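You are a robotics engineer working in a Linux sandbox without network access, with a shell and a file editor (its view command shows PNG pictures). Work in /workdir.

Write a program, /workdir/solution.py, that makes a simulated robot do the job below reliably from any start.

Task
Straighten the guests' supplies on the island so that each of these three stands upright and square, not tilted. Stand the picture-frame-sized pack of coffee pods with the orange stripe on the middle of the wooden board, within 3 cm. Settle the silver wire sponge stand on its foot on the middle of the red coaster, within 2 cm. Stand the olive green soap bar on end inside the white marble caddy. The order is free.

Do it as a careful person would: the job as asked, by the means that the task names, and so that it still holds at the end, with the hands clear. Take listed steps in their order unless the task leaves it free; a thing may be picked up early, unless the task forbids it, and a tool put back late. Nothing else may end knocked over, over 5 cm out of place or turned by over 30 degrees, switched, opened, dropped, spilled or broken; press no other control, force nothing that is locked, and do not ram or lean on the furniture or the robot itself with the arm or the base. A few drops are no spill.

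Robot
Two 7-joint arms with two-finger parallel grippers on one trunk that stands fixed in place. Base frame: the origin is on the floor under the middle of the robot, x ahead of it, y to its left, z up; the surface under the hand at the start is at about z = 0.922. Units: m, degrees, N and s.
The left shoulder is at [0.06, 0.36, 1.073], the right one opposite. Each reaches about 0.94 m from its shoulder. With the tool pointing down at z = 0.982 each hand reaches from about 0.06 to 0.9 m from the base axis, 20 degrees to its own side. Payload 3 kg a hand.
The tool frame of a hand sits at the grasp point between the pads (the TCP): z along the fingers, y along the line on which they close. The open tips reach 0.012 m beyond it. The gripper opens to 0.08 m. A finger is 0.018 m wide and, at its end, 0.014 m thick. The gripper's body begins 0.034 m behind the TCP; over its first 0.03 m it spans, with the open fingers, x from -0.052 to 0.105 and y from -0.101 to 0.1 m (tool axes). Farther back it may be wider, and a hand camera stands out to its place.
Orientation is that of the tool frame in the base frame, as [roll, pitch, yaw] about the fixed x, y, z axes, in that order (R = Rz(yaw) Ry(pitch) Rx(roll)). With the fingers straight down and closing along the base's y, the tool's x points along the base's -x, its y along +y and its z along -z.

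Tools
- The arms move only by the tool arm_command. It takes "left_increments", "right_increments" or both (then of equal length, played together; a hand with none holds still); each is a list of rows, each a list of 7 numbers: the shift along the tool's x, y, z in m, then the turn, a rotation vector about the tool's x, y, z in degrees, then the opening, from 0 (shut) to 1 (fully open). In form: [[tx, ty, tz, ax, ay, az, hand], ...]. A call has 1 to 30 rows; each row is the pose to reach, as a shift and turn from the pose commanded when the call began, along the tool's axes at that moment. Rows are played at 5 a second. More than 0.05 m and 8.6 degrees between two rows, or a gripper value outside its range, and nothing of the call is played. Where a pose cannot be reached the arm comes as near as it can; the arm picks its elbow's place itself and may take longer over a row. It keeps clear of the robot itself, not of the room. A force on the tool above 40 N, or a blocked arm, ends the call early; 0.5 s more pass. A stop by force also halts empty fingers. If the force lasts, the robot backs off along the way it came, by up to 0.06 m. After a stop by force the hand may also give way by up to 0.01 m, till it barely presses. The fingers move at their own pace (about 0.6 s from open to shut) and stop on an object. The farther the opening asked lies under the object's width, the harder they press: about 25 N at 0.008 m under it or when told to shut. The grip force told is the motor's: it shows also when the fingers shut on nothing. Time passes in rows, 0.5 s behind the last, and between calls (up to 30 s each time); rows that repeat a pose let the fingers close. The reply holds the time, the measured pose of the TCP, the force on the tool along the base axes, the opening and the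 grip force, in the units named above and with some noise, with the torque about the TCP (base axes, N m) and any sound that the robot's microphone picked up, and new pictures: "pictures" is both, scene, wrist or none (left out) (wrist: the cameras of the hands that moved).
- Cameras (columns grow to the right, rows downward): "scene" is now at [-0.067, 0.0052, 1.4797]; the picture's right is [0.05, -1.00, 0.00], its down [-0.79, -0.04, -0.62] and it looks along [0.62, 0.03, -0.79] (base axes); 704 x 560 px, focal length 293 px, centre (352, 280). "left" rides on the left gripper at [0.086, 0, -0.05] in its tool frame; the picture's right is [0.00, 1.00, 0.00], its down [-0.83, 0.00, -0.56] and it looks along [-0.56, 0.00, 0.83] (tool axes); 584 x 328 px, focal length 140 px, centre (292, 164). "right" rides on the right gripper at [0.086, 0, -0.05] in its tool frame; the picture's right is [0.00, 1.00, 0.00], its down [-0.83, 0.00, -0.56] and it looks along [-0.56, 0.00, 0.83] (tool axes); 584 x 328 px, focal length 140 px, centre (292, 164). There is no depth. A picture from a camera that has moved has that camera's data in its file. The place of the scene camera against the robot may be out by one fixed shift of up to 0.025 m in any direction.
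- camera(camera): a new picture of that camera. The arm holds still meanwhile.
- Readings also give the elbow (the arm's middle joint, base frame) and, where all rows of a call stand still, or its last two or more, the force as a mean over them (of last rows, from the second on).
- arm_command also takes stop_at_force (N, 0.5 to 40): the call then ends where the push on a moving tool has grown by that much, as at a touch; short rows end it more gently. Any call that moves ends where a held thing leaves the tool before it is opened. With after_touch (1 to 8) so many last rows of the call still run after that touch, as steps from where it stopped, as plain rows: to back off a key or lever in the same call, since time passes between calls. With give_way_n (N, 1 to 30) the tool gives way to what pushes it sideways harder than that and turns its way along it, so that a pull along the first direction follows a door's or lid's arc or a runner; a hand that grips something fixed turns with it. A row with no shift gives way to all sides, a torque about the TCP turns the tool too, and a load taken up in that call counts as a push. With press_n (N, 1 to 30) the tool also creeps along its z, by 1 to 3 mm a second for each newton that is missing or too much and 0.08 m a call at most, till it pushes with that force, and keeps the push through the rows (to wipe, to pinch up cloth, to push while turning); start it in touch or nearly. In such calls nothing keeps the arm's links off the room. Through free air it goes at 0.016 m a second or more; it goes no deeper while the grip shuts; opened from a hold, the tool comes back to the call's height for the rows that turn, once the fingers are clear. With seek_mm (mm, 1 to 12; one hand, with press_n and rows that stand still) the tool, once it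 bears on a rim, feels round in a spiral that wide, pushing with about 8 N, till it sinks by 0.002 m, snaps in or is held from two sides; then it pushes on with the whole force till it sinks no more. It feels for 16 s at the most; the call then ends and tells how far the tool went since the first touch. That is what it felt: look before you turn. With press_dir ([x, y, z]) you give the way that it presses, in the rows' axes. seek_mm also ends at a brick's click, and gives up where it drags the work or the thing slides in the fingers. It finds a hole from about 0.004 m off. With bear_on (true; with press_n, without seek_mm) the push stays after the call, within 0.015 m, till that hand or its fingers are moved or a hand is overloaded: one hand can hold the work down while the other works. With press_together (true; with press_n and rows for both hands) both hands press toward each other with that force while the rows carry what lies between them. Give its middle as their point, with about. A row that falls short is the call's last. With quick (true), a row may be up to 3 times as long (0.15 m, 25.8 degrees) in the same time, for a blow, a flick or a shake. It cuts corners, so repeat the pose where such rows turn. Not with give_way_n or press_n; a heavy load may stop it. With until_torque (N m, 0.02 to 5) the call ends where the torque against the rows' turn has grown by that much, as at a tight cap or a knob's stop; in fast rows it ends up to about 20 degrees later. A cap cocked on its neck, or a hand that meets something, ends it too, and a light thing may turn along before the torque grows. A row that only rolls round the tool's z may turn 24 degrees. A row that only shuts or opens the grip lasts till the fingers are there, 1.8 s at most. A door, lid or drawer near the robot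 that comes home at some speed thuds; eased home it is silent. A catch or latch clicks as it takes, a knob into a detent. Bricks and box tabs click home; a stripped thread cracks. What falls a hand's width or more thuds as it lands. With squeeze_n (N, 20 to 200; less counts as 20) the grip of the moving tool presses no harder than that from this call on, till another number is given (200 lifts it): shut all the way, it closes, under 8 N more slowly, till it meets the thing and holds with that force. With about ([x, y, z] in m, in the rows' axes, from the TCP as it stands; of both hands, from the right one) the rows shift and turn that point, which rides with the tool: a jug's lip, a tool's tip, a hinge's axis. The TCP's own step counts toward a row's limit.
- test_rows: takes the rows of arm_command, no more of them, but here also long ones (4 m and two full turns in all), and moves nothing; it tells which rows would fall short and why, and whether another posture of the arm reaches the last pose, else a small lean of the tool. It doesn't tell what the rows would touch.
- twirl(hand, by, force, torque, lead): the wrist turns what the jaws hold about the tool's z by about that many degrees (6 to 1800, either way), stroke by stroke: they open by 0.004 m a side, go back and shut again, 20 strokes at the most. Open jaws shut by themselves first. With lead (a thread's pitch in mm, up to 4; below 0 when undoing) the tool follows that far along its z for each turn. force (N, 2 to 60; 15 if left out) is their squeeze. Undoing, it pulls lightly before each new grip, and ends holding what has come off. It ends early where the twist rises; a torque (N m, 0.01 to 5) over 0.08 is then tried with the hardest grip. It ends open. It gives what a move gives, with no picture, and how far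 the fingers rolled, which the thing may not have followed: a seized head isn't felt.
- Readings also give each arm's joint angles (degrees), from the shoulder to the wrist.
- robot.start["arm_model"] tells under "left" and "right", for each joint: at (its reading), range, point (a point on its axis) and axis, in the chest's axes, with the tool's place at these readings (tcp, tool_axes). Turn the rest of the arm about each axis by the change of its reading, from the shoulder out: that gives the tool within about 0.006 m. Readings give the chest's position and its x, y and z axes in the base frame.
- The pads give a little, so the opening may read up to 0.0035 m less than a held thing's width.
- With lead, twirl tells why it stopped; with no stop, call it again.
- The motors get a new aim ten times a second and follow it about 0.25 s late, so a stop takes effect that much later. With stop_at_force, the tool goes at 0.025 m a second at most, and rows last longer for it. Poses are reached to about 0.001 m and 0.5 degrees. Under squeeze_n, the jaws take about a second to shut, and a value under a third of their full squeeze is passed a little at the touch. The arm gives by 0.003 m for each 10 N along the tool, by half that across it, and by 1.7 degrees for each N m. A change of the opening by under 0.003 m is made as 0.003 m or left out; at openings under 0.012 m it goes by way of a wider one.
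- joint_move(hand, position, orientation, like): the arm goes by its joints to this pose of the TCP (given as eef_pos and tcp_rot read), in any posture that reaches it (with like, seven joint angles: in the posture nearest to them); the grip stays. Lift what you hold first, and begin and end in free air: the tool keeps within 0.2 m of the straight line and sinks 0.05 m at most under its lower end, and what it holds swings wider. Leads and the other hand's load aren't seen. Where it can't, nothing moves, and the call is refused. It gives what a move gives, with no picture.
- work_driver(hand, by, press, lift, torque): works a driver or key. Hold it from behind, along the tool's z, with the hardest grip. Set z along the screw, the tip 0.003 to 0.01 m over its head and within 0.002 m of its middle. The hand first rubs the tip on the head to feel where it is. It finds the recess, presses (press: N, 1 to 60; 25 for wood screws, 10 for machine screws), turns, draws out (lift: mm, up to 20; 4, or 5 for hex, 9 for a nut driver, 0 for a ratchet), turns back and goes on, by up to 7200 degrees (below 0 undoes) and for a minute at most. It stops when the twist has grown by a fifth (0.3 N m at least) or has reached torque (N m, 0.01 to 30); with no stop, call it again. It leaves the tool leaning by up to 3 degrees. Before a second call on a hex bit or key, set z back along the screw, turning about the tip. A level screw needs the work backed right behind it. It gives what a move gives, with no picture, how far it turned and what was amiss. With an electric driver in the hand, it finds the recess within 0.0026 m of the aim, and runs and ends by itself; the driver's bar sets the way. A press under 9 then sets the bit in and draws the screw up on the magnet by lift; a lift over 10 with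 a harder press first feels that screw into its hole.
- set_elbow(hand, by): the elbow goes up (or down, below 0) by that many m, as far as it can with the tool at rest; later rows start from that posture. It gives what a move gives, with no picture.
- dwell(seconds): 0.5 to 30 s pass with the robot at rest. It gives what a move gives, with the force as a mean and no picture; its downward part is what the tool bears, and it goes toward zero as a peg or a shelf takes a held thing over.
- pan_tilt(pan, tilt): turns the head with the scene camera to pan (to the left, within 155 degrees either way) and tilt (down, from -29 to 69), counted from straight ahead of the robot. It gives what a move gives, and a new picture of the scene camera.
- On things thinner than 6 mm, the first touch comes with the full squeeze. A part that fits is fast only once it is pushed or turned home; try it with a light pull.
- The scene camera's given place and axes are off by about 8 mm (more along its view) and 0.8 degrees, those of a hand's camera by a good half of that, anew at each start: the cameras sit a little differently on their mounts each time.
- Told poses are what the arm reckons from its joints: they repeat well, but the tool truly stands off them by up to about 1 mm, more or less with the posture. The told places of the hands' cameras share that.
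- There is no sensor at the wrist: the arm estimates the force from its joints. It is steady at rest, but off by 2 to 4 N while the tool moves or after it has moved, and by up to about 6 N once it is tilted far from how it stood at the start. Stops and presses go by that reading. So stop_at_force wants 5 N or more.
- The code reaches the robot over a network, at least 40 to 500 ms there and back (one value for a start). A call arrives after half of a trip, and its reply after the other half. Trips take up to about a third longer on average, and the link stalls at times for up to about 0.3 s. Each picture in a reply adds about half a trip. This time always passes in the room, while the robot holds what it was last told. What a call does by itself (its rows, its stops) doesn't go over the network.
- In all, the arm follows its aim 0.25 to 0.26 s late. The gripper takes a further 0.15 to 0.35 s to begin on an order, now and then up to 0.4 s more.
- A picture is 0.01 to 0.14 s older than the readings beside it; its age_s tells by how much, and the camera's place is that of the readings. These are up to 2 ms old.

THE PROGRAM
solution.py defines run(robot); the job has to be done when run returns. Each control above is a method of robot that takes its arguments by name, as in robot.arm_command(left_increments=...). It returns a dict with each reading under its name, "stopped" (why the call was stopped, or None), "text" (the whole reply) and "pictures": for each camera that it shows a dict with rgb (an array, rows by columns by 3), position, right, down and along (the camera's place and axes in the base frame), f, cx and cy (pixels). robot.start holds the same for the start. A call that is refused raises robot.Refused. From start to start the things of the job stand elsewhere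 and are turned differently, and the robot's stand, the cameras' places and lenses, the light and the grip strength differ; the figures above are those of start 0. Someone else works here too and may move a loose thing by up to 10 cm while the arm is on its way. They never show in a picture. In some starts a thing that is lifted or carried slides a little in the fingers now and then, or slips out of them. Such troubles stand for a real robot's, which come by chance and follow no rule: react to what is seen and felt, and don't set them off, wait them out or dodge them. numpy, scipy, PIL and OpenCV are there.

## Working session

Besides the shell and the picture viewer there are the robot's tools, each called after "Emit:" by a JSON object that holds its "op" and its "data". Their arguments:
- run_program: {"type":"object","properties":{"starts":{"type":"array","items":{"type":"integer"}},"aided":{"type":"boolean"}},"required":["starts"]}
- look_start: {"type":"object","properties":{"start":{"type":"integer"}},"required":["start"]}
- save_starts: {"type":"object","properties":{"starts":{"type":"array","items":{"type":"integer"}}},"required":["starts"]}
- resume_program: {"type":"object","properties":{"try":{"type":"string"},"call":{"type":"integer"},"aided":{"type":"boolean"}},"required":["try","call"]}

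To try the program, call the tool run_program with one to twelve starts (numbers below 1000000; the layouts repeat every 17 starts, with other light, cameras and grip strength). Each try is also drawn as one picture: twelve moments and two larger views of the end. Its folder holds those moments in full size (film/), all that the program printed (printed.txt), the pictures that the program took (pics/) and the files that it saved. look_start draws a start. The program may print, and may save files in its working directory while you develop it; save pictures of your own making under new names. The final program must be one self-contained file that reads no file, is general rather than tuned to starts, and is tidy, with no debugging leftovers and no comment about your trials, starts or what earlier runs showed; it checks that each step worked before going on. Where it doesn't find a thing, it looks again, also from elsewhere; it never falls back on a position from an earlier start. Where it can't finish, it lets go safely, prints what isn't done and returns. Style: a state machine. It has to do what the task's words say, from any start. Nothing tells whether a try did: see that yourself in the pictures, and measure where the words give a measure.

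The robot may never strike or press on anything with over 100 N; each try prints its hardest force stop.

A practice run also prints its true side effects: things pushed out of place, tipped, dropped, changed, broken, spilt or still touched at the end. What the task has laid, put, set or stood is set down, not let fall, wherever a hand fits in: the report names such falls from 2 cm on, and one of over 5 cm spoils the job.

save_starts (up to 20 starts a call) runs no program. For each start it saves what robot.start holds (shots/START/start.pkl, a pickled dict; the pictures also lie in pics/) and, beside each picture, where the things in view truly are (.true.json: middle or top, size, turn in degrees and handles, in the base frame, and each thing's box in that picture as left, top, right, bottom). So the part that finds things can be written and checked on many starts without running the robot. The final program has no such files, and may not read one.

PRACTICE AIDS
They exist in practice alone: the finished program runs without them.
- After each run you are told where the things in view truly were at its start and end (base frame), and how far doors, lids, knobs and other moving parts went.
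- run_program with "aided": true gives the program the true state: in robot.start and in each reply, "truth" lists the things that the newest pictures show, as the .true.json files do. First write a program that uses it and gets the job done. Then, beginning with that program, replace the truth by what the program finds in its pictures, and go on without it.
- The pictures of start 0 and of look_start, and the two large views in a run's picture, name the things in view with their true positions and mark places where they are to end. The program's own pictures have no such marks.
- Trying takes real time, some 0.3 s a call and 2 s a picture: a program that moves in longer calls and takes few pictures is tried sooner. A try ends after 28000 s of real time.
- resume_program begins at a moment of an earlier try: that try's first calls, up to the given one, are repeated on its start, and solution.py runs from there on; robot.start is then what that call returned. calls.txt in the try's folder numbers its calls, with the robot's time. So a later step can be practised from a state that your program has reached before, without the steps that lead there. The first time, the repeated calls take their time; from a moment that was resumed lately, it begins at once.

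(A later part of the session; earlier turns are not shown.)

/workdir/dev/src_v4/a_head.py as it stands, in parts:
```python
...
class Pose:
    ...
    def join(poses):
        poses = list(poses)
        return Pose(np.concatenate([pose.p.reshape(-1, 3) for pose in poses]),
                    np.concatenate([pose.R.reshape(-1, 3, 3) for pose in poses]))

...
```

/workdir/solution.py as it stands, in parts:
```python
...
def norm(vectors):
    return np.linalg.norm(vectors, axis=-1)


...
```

```bash
cd /workdir && sed -n 1180,1608p solution.py
```

```text
    def route(self, plan):
        """Tool poses that take the thing over its goal, round other things rather than over them."""
        thing, arm, others = plan.thing, self.rig.arms[plan.hand], self.others(plan.thing)
        tool, parts = plan.start @ plan.grasp, np.linspace(0, 1, 33)
        ends = np.array([plan.start(thing.middle), plan.goal(thing.middle)]) * (1, 1, 0)
        legs = [0 * X]
        if norm(ends[1] - ends[0]) > 0.08:
            legs += list(0.13 * turn("z", plan.goal.yaw + np.arange(0, 360, 60)[:, None]) @ X)
        routes = []
        for span in ((0, 0.8), (0.3, 0.6)):
            axes = arm.sweep(tool, plan.goal @ plan.grasp, ramp(parts, *span)) @ plan.grasp.R.T
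            for first, last in itertools.product(legs, legs):
                middles = divide([ends[0], ends[0] + first, ends[1] + last, ends[1]], len(parts) - 1)
                for _ in range(3):
                    middles[1:-1] = (middles[:-2] + middles[1:-1] + middles[2:]) / 3
                routes.append(self.lifted(plan, Pose(middles - axes @ thing.middle, axes), others))
        for _, path in sorted(routes, key=lambda route: route[0])[:30]:
            angles, room = arm.solve(path)
            if room.min() > 0 and clearance(arm.links(angles), arm.LINK_RADIUS, others).min() > 0.005:
                return Pose.join([tool, path])
        return None

    def lifted(self, plan, track, others):
        """The cost of carrying the thing along a track, and the tool's path just high enough for it."""
        thing, balls = plan.thing, gripper_balls(plan.width)
        track = track.raised(TABLE_Z - track(thing.corners)[..., 2].min(-1))
        steps = norm(np.diff(track.p[:, :2], axis=0)) + track[:-1].angle_to(track[1:]) / 1000
        along = np.r_[0, np.cumsum(steps)]
        margin = np.minimum(CARRY_MARGIN, 0.005 + 0.15 * np.minimum(along, along[-1] - along))
        sagging = track.raised(-np.maximum(thing.sag - margin, 0.003))
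        points = np.hstack([sagging(thing.skin), track(plan.grasp(balls[:, :3]))])
        radii = np.r_[np.zeros(len(thing.skin)), balls[:, 3]]
        room = self.scene.room(track(thing.corners)).min(-1)
        height = np.where(room > 0, max(CARRY_HEIGHT, thing.sag), CLUTTER_HEIGHT + CARRY_MARGIN)
        blocked = np.arange(len(track))
        while len(blocked):
            lack = margin[blocked] - clearance(points[blocked] + height[blocked, None, None] * UP, radii, others)
            blocked = blocked[lack > 0]
            height[blocked] += lack[lack > 0] + 0.004
        height = (height - 1.5 * np.maximum(abs(along[:, None] - along) - 0.015, 0)).max(1)
        cost = steps @ (1 + 20 * height + 4 * ramp(room, 0.08, 0))[1:] + 15 * height.max()
        return cost, track.raised(height) @ plan.grasp


# ------------------------------------------------------------------------------ the job

TOUR = (((0.30, 0.27, 1.20, -10, 15), (0.30, -0.15, 1.24, 10, 15)),       # viewpoints, left and right
        ((0.56, 0.26, 1.26, -150, 0), (0.56, -0.16, 1.21, 150, 0)),
        ((0.42, 0.40, 1.27, -80, -5), (0.42, -0.32, 1.27, 80, -5)))
PRIORITY = {PACK: 3, SOAP: 11, STAND: 0}
PRIORITY_OF_FALLEN = 50
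MOST_APPROACHES = 14
MOST_SEARCHES = 3
MOST_AIMS = 8
MOST_SNAGS = 3
MOST_STEPS = 400
MOST_TILT = 4
MOST_OFFSET = {PACK: 0.02, SOAP: 0.02, STAND: 0.007}


class State(Enum):
    SURVEY = auto()
    SEEK = auto()
    CHOOSE = auto()
    APPROACH = auto()
    DRAG = auto()
    GRASP = auto()
    CARRY = auto()
    AIM = auto()
    SET_DOWN = auto()
    TIP_UP = auto()
    RELEASE = auto()
    ABANDON = auto()
    RECOVER = auto()
    UNHOOK = auto()
    REVIEW = auto()
    FINISH = auto()
    DONE = auto()


class Job:
    """The state machine.  Each state is the method of that name, which returns the next state."""

    def __init__(self, robot):
        self.robot, self.rig, self.scene = robot, Rig(robot), Scene()
        self.planner = Planner(self.rig, self.scene)
        self.plan = self.route = None
        self.carrying = self.reviewed = False
        self.dangle = Pose()                         # how the held thing hangs off its planned, upright pose
        self.placed = set()                          # things that the hand has set down, and not let fall
        self.approaches, self.searches = Counter(), Counter()
        self.aims = self.snags = 0                   # since the last grip

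    def run(self):
        state, steps = State.SURVEY, 0
        while state is not State.DONE:
            steps += 1
            if steps == MOST_STEPS:
                state = State.FINISH
            try:
                state = getattr(self, state.name.lower())()
            except Exception as error:               # whatever it is, nothing may be left hanging in the hand
                print(f"Cannot go on from {state.name}: {error!r}")
                state = State.DONE if state is State.FINISH else State.FINISH

    # -------------------------------------------------------------------------- states

    def survey(self):
        """Look from all round, true up the cameras and find the things."""
        self.rig.reading = self.robot.pan_tilt(pan=4, tilt=48)
        views = self.rig.look() + self.tour()
        calibrate(views, self.rig.mounts)
        for thing in THINGS:
            self.scene.find(thing, views, WHOLE_TOP, fallen=False)
        self.scene.chart(views)
        return State.CHOOSE

    def seek(self):
        """Look for a lost thing: first closely where it was last seen, then all over from new places."""
        thing = self.to_seek()[0]
        before, earlier = self.scene.lost[thing], self.searches[thing]
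        if before is not None and not earlier:
            point = before(thing.middle)
            views, spots, doubt = self.circle(point), around(point, 0.2), 0.6
        else:
            shift = (0.08 * (-1) ** earlier, 0, 0.03 * earlier)
            views, spots, doubt = self.tour(shift), self.scene.island(), 1.0
        self.scene.follow(views, THINGS)
        self.scene.find(thing, views, spots, thing in TASKS, doubt)
        self.searches[thing] = earlier + 1 if thing in self.scene.lost else 0
        if before is not None and not self.scene.has_left(thing, before):
            self.scene.steady.add(thing)
        return State.CHOOSE

    def choose(self):
        """Take on a thing that has fallen, before others are put in its way, or else the easiest."""
        if self.to_seek():
            return State.SEEK
        plans = [self.planner.plan(thing) for thing in TASKS if self.is_due(thing)]
        self.plan = min(filter(None, plans), key=self.rank, default=None)
        if self.plan:
            return State.APPROACH
        return State.FINISH if self.reviewed else State.REVIEW

    def approach(self):
        """Bring the hand to the thing, checking on the way that nothing has been moved."""
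        plan, rig = self.plan, self.rig
        self.approaches[plan.thing] += 1
        self.reviewed = False
        if not self.make_way():
            return self.back_off(self.grip_pose())
        rig.asked_gap[plan.hand] = plan.gap
        for beyond in (45, 30):                      # the elbow drifts on the way, and must come down as planned
            rig.unwind(plan.hand, beyond)
            if not rig.travel(**{plan.hand: self.grip_pose().backed(STAND_OFF)}):
                return self.back_off(self.grip_pose())
        if self.sees_change():
            return State.CHOOSE
        if not rig.move(plan.hand, self.grip_pose().backed(STAND_OFF), step=0.025):
            return self.back_off(self.grip_pose(), for_good=bool(rig.reading["stopped"]))
        if self.sees_change():
            return State.CHOOSE
        return State.GRASP if plan.width else State.DRAG

    def drag(self):
        """Feel for the thing's top with the shut fingers, and slide it into the open."""
        plan, rig, touch = self.plan, self.rig, self.grip_pose()
        over = touch.raised(0.005)
        if rig.move(plan.hand, over.backed(STAND_OFF), over, step=0.004, stop_at_force=7):
            self.lower()
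        tool = rig.pose(plan.hand)
        if not -0.02 < tool.p[2] - touch.p[2] < 0.01:
            return self.back_off(touch)
        if not rig.move(plan.hand, Pose(plan.goal.p - plan.start.p) @ tool, step=0.005,
                        press_n=8, press_dir=(-UP @ tool.R).tolist(), stop_at_force=15):
            return self.back_off(touch)
        self.scene.places[plan.thing] = plan.goal
        return State.RECOVER

    def grasp(self):
        """Ease the fingers round the thing, shut them and check that it is between them."""
        plan, rig, grip = self.plan, self.rig, self.grip_pose()
        if not rig.move(plan.hand, grip.backed(STAND_OFF), grip, step=0.004, stop_at_force=7):
            if not rig.is_at(plan.hand, grip):
                return self.back_off(grip)
            rig.move(plan.hand, rig.pose(plan.hand).backed(0.002))
        tool = rig.pose(plan.hand)
        plan.grasp = Pose(self.scene.places[plan.thing].inverse()(tool.p), plan.grasp.R)
        plan.start = tool @ plan.grasp.inverse()
        self.route = self.planner.route(plan)
        if self.route is None:
            return self.back_off(grip)
        if self.sees_change():
            return State.RECOVER
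        self.placed.discard(plan.thing)
        self.scene.steady.discard(plan.thing)
        rig.set_gap(plan.hand, 0, squeeze_n=plan.thing.squeeze)
        wedged = 0.012 * bool(plan.roll)             # rolled jaws shut fully only once the thing is off the top
        if not self.holds() or not -0.006 < rig.gap(plan.hand) - plan.width < 0.006 + wedged:
            return self.back_off(grip)
        self.carrying, self.aims, self.snags = True, 0, 0
        return State.CARRY

    def carry(self):
        """Follow the route, but stop for another look before it climbs over anything tall."""
        plan, route = self.plan, self.route
        climb = np.flatnonzero(route.p[:, 2] > route.p[1, 2] + 0.04)
        if len(climb) and norm((route.p[climb[0]] - route.p[0])[:2]) > 0.1:
            route = route[:np.flatnonzero(route.p[:climb[0], 2] < route.p[1, 2] + 0.01)[-1] + 1]
        if not self.rig.play({plan.hand: route}, step=0.014, degrees=5) and not self.felt_slip():
            self.planner.failures.append((plan.hand, plan.goal @ plan.grasp))
        return State.AIM if self.holds() else State.RECOVER

    def aim(self):
        """See how the thing sits in the hand and where its goal is now."""
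        plan, scene, rig = self.plan, self.scene, self.rig
        thing, support, tool = plan.thing, TASKS[plan.thing][0], rig.pose(plan.hand)
        self.aims += 1
        views, pinched = rig.look(), self.pinches()
        scene.places[thing], self.dangle = scene.places[thing] @ self.dangle, Pose()
        seen = scene.follow_in_hand(views, thing, tool, askew=pinched or thing is STAND)
        if (pinched and not seen) or self.aims > MOST_AIMS:
            return State.ABANDON
        scene.follow(views, self.planner.others(thing), focus=support)
        place = scene.places[thing]
        if pinched and place.tilt < 35:              # it would swing back if it were turned upright in the air
            scene.places[thing] = thing.tipping_up(place)[-1] @ place
            self.dangle = scene.places[thing].inverse() @ place
        plan.grasp = scene.places[thing].inverse() @ tool
        nearly_there = plan.final and norm((plan.goal.p - place.p)[:2]) < 0.12
        firm = not pinched and box_distance(plan.grasp.p, thing.boxes) < 0.004
        self.plan = self.planner.plan(thing, held=plan, secure=firm or nearly_there) or plan
        if self.plan is plan:
            return State.ABANDON
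        self.route = self.planner.route(self.plan)
        rig.set_gap(plan.hand, 0)
        if not self.holds():
            return State.RECOVER
        return State.SET_DOWN if norm((self.route.p[-1] - tool.p)[:2]) < 0.015 else State.CARRY

    def set_down(self):
        """Lower the thing until it is felt to stand."""
        plan, rig = self.plan, self.rig
        above, goal = rig.pose(plan.hand), plan.goal @ plan.grasp
        if rig.move(plan.hand, goal.at_least(above.p[2]), goal.raised(0.008), step=0.004, stop_at_force=7):
            rig.move(plan.hand, goal.raised(-0.015), step=0.001, stop_at_force=5)
        touched = rig.reading["stopped"] and not self.felt_slip()
        if touched and rig.pose(plan.hand).p[2] < goal.p[2] + 0.012:
            return State.TIP_UP if self.dangle.tilt > 1 else State.RELEASE
        if self.holds():
            self.planner.failures.append((plan.hand, goal))
            rig.move(plan.hand, rig.pose(plan.hand).raised(0.005))
        return State.AIM if self.holds() else State.RECOVER

    def tip_up(self):
        """Tip a thing that hung askew onto its foot, now that the foot's edge is down."""
        plan, tool = self.plan, self.rig.pose(self.plan.hand)
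        motion = plan.thing.tipping_up(tool @ plan.grasp.inverse() @ self.dangle)
        arrived = self.rig.play({plan.hand: motion @ tool}, step=0.003, degrees=2, stop_at_force=12)
        return State.RELEASE if arrived else State.RECOVER

    def release(self):
        """Let go, draw back and see that the thing stays as it was put."""
        plan, pinched = self.plan, self.pinches()
        self.let_go()
        self.scene.places[plan.thing] = plan.goal
        self.scene.follow(self.rig.look(), THINGS, focus=plan.thing)
        self.searches.clear()
        self.placed.add(plan.thing)
        return State.RECOVER if pinched or plan.thing in self.scene.lost else State.CHOOSE

    def abandon(self):
        """There is no way on with this grip: put the thing down where it is."""
        if self.holds():
            self.lower()
        if self.holds():
            self.placed.add(self.plan.thing)
        return State.RECOVER

    def recover(self):
        """The thing is not where it should be: draw back, and feel whether it has caught on a finger."""
        plan, rig, scene = self.plan, self.rig, self.scene
        self.let_go()
        if plan.thing in scene.places:
            scene.lose(plan.thing)
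        if rig.move(plan.hand, rig.pose(plan.hand).at_least(TRAVEL_Z - 0.04), step=0.025):
            rig.set_gap(plan.hand, 0)
            if rig.gap(plan.hand) > EMPTY_GAP:
                del scene.lost[plan.thing]
                self.carrying = self.holds()
                self.snags += 1
                return State.AIM if self.snags == 1 else State.UNHOOK
        rig.asked_gap[plan.hand] = FULL_GAP
        return State.CHOOSE

    def unhook(self):
        """A finger has gone through the thing: lay it on the roomiest spot, with the fingers straight down."""
        if self.snags > MOST_SNAGS:
            return State.FINISH
        hand, rig, spots = self.plan.hand, self.rig, around(MIDDLE_OF_WORK, 0.25)
        x, y, _ = spots[self.planner.room_for(self.plan.thing, spots + 0.1 * UP).argmax()]
        high = rig.pose(hand).at_least(TRAVEL_Z + 0.11)
        rig.move(hand, high, tool_pose(x, y, high.p[2], (high @ Pose(R=FINGERS_DOWN)).yaw))
        self.lower()
        rig.set_gap(hand, open_gap(rig.gap(hand)))
        self.lower()
        return State.RECOVER

    def review(self):
        """With the hands clear, look at everything once more from all round."""
        views = self.tour()
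        for thing in [thing for thing in THINGS if thing in self.scene.places]:
            spots = around(self.scene.middle(thing), 0.12)
            self.scene.lose(thing)
            self.scene.find(thing, views, spots, fallen=thing in TASKS, doubt=0.6)
        self.reviewed = True
        return State.CHOOSE

    def finish(self):
        """Put down whatever is still held, and say what is not done."""
        if self.carrying and self.holds():
            self.lower()
            self.let_go()
        for thing, (support, _) in TASKS.items():
            if not self.is_done(thing):
                print(f"Not done: the {thing.name} does not stand at its place ({support.name}).")
        return State.DONE

    # -------------------------------------------------------------------------- steps and checks

    def to_seek(self):
        return [thing for thing in self.scene.lost if self.searches[thing] < MOST_SEARCHES]

    @staticmethod
    def rank(plan):
        return plan.cost - PRIORITY[plan.thing] - PRIORITY_OF_FALLEN * (plan.start.tilt > FALLEN_TILT)

    def is_due(self, thing):
        """Whether to move the thing now; one that has fallen is stood up even if its spot is not in sight."""
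        places = self.scene.places
        return (thing in places and (TASKS[thing][0] in places or places[thing].tilt > MOST_TILT)
                and not self.is_done(thing) and self.approaches[thing] < MOST_APPROACHES)

    def is_done(self, thing):
        (support, spot), places = TASKS[thing], self.scene.places
        if thing not in self.placed or thing not in places or support not in places:
            return False
        pose = places[support].inverse() @ places[thing]
        offset = pose(thing.base) - spot
        return pose.tilt < MOST_TILT and abs(offset[2]) < 0.006 and norm(offset[:2]) < MOST_OFFSET[thing]

    def grip_pose(self):
        return self.scene.places[self.plan.thing] @ self.plan.grasp @ Pose(R=turn("x", self.plan.roll))

    def felt_slip(self):
        return "left the tool" in (self.rig.reading["stopped"] or "")

    def pinches(self):
        """Whether the jaws have lost the planned hold and have the thing by a wire or a corner."""
        return abs(self.rig.gap(self.plan.hand) - self.plan.width) > 0.004

    def holds(self):
        """Whether anything is between the jaws; the thing's place goes along with the hand."""
        plan, rig = self.plan, self.rig
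        if self.felt_slip():
            rig.set_gap(plan.hand, 0)
        self.scene.places[plan.thing] = rig.pose(plan.hand) @ plan.grasp.inverse()
        return rig.gap(plan.hand) > EMPTY_GAP

    def sees_change(self):
        """Look again; True if a thing is no longer about where the plan has it."""
        before = dict(self.scene.places)
        self.scene.follow(self.rig.look(), THINGS, focus=self.plan.thing)
        return any(self.scene.has_left(thing, place) for thing, place in before.items())

    def back_off(self, tool, for_good=False):
        self.planner.failures += [(self.plan.hand, tool)] * (MOST_FAILURES if for_good else 1)
        return State.RECOVER

    def lower(self):
        """Bring the hand straight down till it, or what it holds, meets something."""
        tool = self.rig.pose(self.plan.hand)
        self.rig.move(self.plan.hand, tool.raised(TABLE_Z + 0.015 - tool.p[2]), step=0.002, stop_at_force=6)

    def let_go(self):
        """Open as far as there is room for, and draw the hand back along its fingers."""
        plan, rig, tool = self.plan, self.rig, self.rig.pose(self.plan.hand)
        if rig.asked_gap[plan.hand] == 0 and rig.gap(plan.hand) > EMPTY_GAP:
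            width, pinched = rig.gap(plan.hand), self.pinches()
            balls = gripper_balls(open_gap(width))
            room = clearance(tool(balls[:, :3]), balls[:, 3], self.planner.others(plan.thing))
            rig.set_gap(plan.hand, release_gap(width))
            if room > 0.005 and not pinched:
                rig.set_gap(plan.hand, open_gap(width))
        rig.move(plan.hand, tool.backed(STAND_OFF))
        rig.asked_gap[plan.hand] = FULL_GAP
        self.carrying, self.dangle = False, Pose()

    def make_way(self):
        """Send the idle hand aside, where its camera sees the work; True if it is out of the way."""
        idle, side = ("right", -1) if self.plan.hand == "left" else ("left", 1)
        ends = np.array([self.plan.start.p, self.plan.goal.p])
        y = side * np.clip((side * ends[:, 1]).max() + 0.36, 0.35, 0.7)
        self.rig.travel(**{idle: looking_at(ends.mean(0), 0.45, y)})
        return side * (y - self.rig.pose(idle).p[1]) < 0.1

    def tour(self, shift=(0, 0, 0)):
        """Views of the whole top."""
        return self.views_from([[Pose(shift) @ tool_pose(*place) for place in stop] for stop in TOUR])

    def circle(self, point):
        """Views from all round one point."""
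        x, y = np.clip(point[:2], (0.33, -0.3), (0.55, 0.35))
        return self.views_from([(looking_at(point, x + ahead, y + 0.19), looking_at(point, x - ahead, y - 0.19))
                                for ahead in (0.13, 0, -0.13)])

    def views_from(self, stops):
        views = []
        for left, right in stops:
            if not self.rig.travel(left=left, right=right):
                self.rig.travel(left=left)
                self.rig.travel(right=right)
            views += self.rig.look(HANDS)
        return views + self.rig.look(["scene"])


def run(robot):
    Job(robot).run()
```

```bash
cd /workdir && python - <<'E'
import glob,re,cv2,numpy as np
ims=[]
for d in ('runs/039_start4089','runs/039_start4095'):
    s=''.join(l.split()[3][0] for l in open(d+'/calls.txt'))
    pics=[p for p in sorted(glob.glob(d+'/pics/*.png')) if '/000_' not in p]; calls=[i for i,c in enumerate(s) if c in 'pc']
    print(d,len(pics),len(calls))
    sc=[(k,p) for k,p in zip(calls,pics) if 'scene' in p]
    print(len(sc),[k+1 for k,_ in sc])
    tiles=[]
    for k,p in sc:
        im=cv2.imread(p)[130:370,170:490].copy(); im=cv2.resize(im,(240,180),interpolation=cv2.INTER_AREA)
        cv2.putText(im,f'{d[14:]} {k+1}',(3,14),0,.5,(0,255,255),1); tiles.append(im)
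    while len(tiles)%8: tiles.append(np.zeros_like(tiles[0]))
    cv2.imwrite(f'dev/b{d[14:]}.png',np.vstack([np.hstack(tiles[i:i+8]) for i in range(0,len(tiles),8)]))
E
```

```text
runs/039_start4089 225 225
61 [1, 4, 14, 20, 24, 28, 45, 53, 63, 71, 75, 79, 84, 93, 100, 104, 108, 125, 131, 135, 139, 144, 161, 169, 173, 177, 183, 192, 199, 203, 207, 226, 243, 258, 275, 283, 287, 291, 296, 305, 313, 317, 321, 339, 346, 350, 354, 361, 370, 379, 383, 387, 392, 397, 405, 412, 416, 420, 426, 435, 446]
runs/039_start4095 82 82
24 [1, 4, 14, 20, 24, 28, 34, 43, 50, 54, 58, 79, 85, 89, 93, 99, 104, 112, 120, 124, 128, 134, 143, 154]
```

View /workdir/dev/b4089.png

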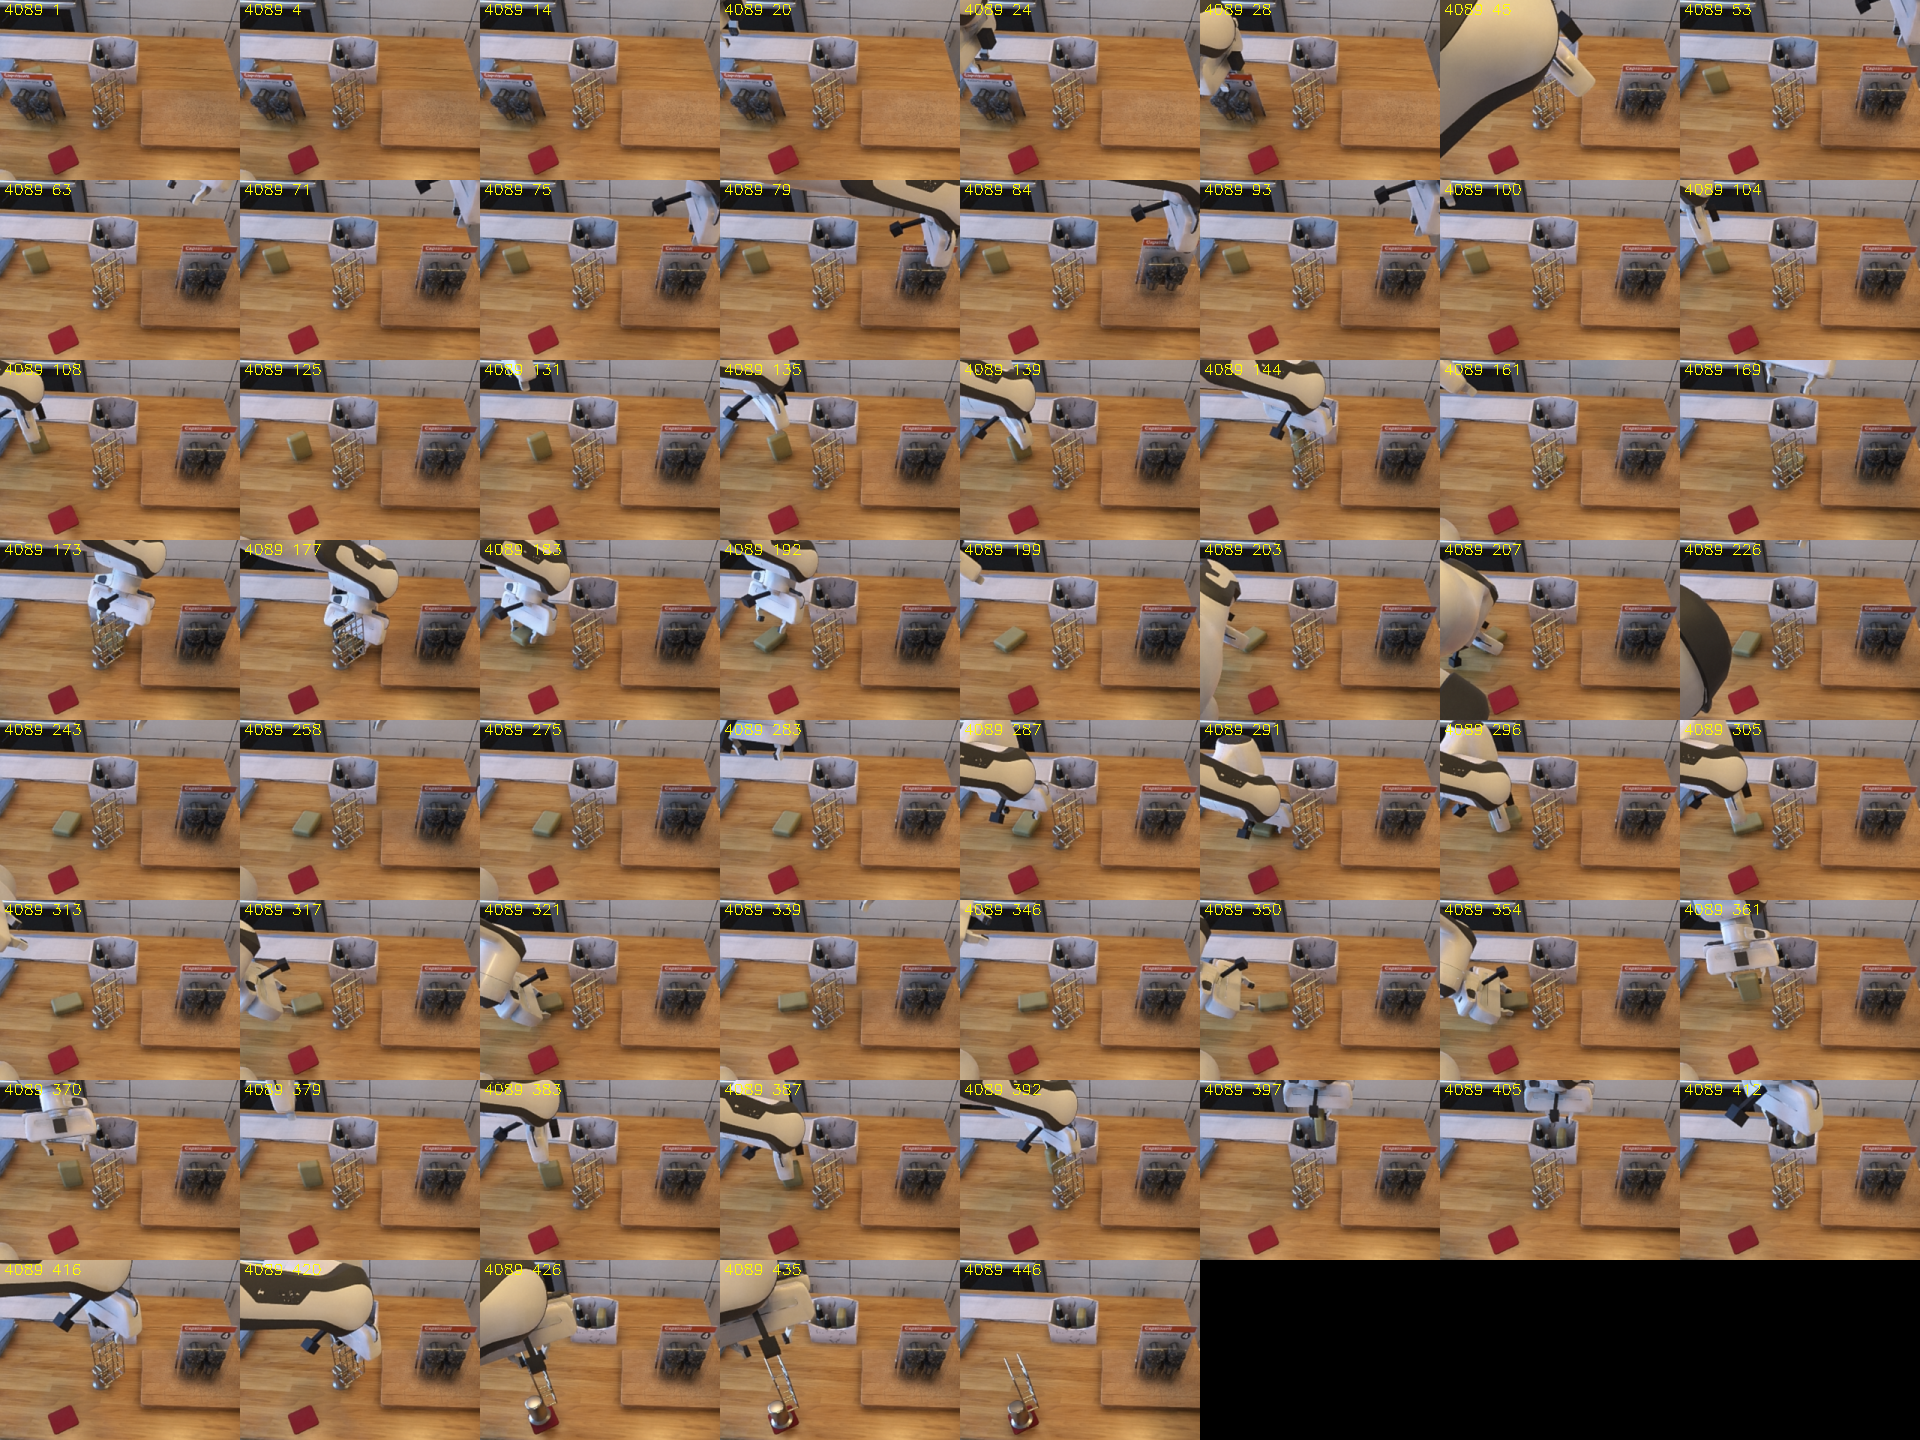

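View /workdir/dev/b4095.png

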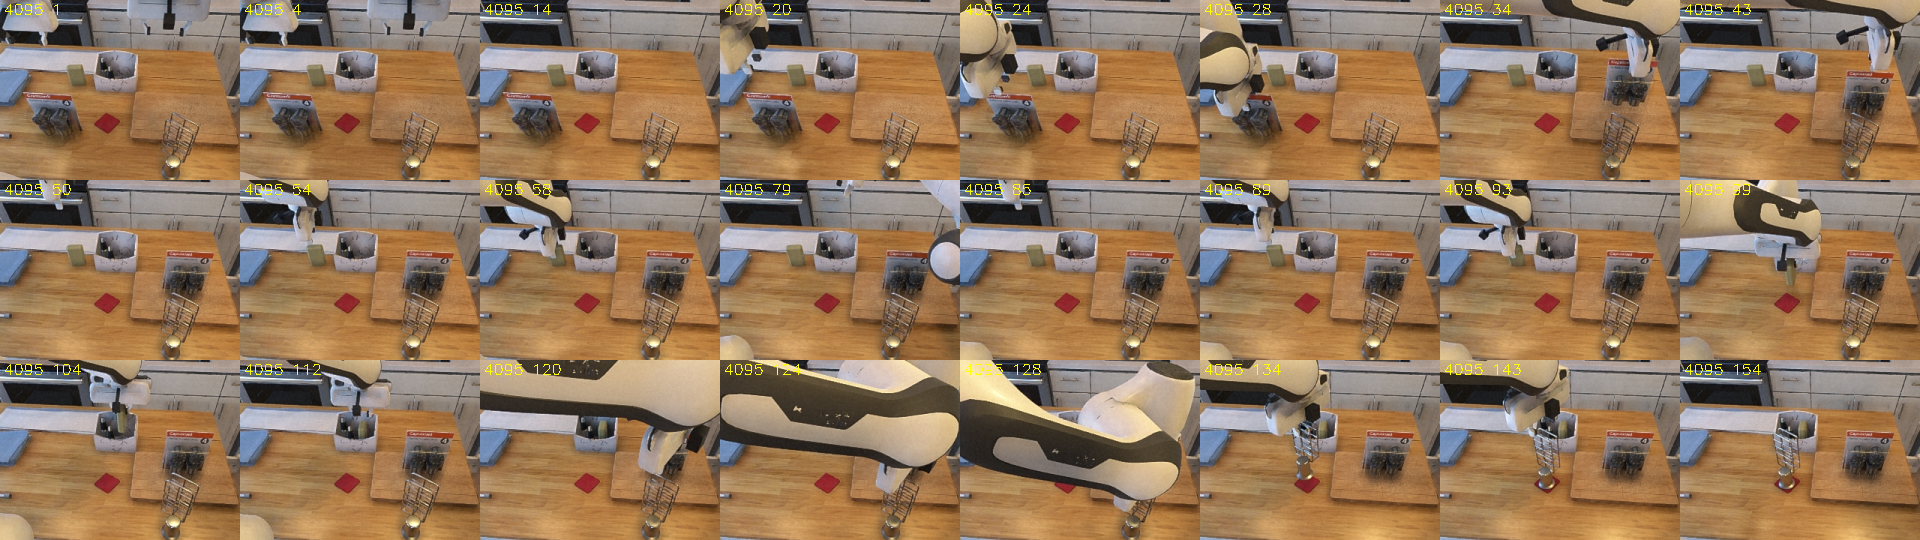

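```bash
cd /workdir && cmp solution.py dev/final_v4.py && echo same; grep -nE "open\(|imread|imwrite|pickle|np\.load|np\.save|truth|sleep|print\(|^import|^from" solution.py; sed -n 1,22p solution.py; grep -nE -A8 "^STAND = |^TASKS" solution.py; python - <<'E'
import numpy as np
d={4089:((.403,-.136),(.402,-.137),(.249,.229),(.236,.231)),4090:((.612,-.271),(.611,-.271),(.434,-.009),(.436,.004)),
4091:((.479,-.178),(.479,-.18),(.297,.3),(.286,.304)),4092:((.697,-.262),(.696,-.263),(.369,.23),(.383,.23)),
4093:((.635,-.18),(.634,-.181),(.256,.097),(.265,.09)),4094:((.525,-.13),(.527,-.131),(.436,.352),(.429,.36)),
4095:((.427,-.11),(.426,-.109),(.396,.152),(.385,.148)),4096:((.41,-.234),(.411,-.236),(.251,.204),(.244,.195))}
for k,v in d.items():
    v=np.array(v); print(k,'pack %.1f mm, stand %.1f mm'%(1e3*np.linalg.norm(v[0]-v[1]),1e3*np.linalg.norm(v[2]-v[3])))
E
```

```text
same
9:import contextlib
10:import itertools
11:from collections import Counter
12:from dataclasses import dataclass, field, replace
13:from enum import Enum, auto
14:from functools import cached_property
16:import cv2
17:import numpy as np
18:from scipy import ndimage, optimize
19:from scipy.spatial import ConvexHull
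20:from scipy.spatial.transform import Rotation
1283:                print(f"Cannot go on from {state.name}: {error!r}")
1506:                print(f"Not done: the {thing.name} does not stand at its place ({support.name}).")
"""Stand the pod pack on the board, the sponge stand on the coaster and the soap in the caddy.

Things are found by fitting outline models of them to the pictures of all three cameras.
A state machine (class Job) moves one thing at a time, looks again before each grip and each
set-down, and stands up whatever has fallen over.  Lengths are in metres and angles in degrees;
the shapes of the things and of the gripper are written in millimetres.
"""

import contextlib
import itertools
from collections import Counter
from dataclasses import dataclass, field, replace
from enum import Enum, auto
from functools import cached_property

import cv2
import numpy as np
from scipy import ndimage, optimize
from scipy.spatial import ConvexHull
from scipy.spatial.transform import Rotation

MM = 0.001
321:STAND = Thing("sponge stand", stand_marks(), least_fit=0.085, opaque=slice(1, 3),
322-              sag=0.044, base=(0.009, -0.008, 0),
323-              corners=MM * np.r_[ring((12.5, -12, 0), 26), ring((12.5, -12, 62), 18.5),
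324-                                 block(-39, 35, 7, 38, 51, 184)],
325-              boxes=boxes_mm((-39.5, 35.5, 6.5, 38.5, 49, 185), (-6, 31, -30.5, 6.5, 0, 62),
326-                             (-13, 38, -23, -1, 0, 5), (2, 23, -38, 14, 0, 5)),
327-              holds=(((-2, 22.5, 157), 0, 32, 0), ((-2, 22.5, 163), 0, 32, 1.5),
328-                     ((31, 22.5, 160), 0, 32, 3), ((-35, 22.5, 160), 0, 32, 3),
329-                     ((-2, 31, 109), 90, 75, 8), ((-2, 36.5, 150), 90, 75, 14),
--
346:TASKS = {PACK: (BOARD, (0, 0, 0.022)), SOAP: (CADDY, (0.028, 0, 0.007)), STAND: (COASTER, (0, 0, 0.005))}
347-
348-
349-# ------------------------------------------------------------------------------ pictures
350-
351-DIRECTIONS = 8                   # of edges, told apart in a picture
352-LEVELS = 5                       # of ever coarser copies of its evidence
353-WOOD_TONES = (4.9, 0.46, 0.125)
354-CELL = 0.002
4089 pack 1.4 mm, stand 13.2 mm
4090 pack 1.0 mm, stand 13.2 mm
4091 pack 2.0 mm, stand 11.7 mm
4092 pack 1.4 mm, stand 14.0 mm
4093 pack 1.4 mm, stand 11.4 mm
4094 pack 2.2 mm, stand 10.6 mm
4095 pack 1.4 mm, stand 11.7 mm
4096 pack 2.2 mm, stand 11.4 mm
```

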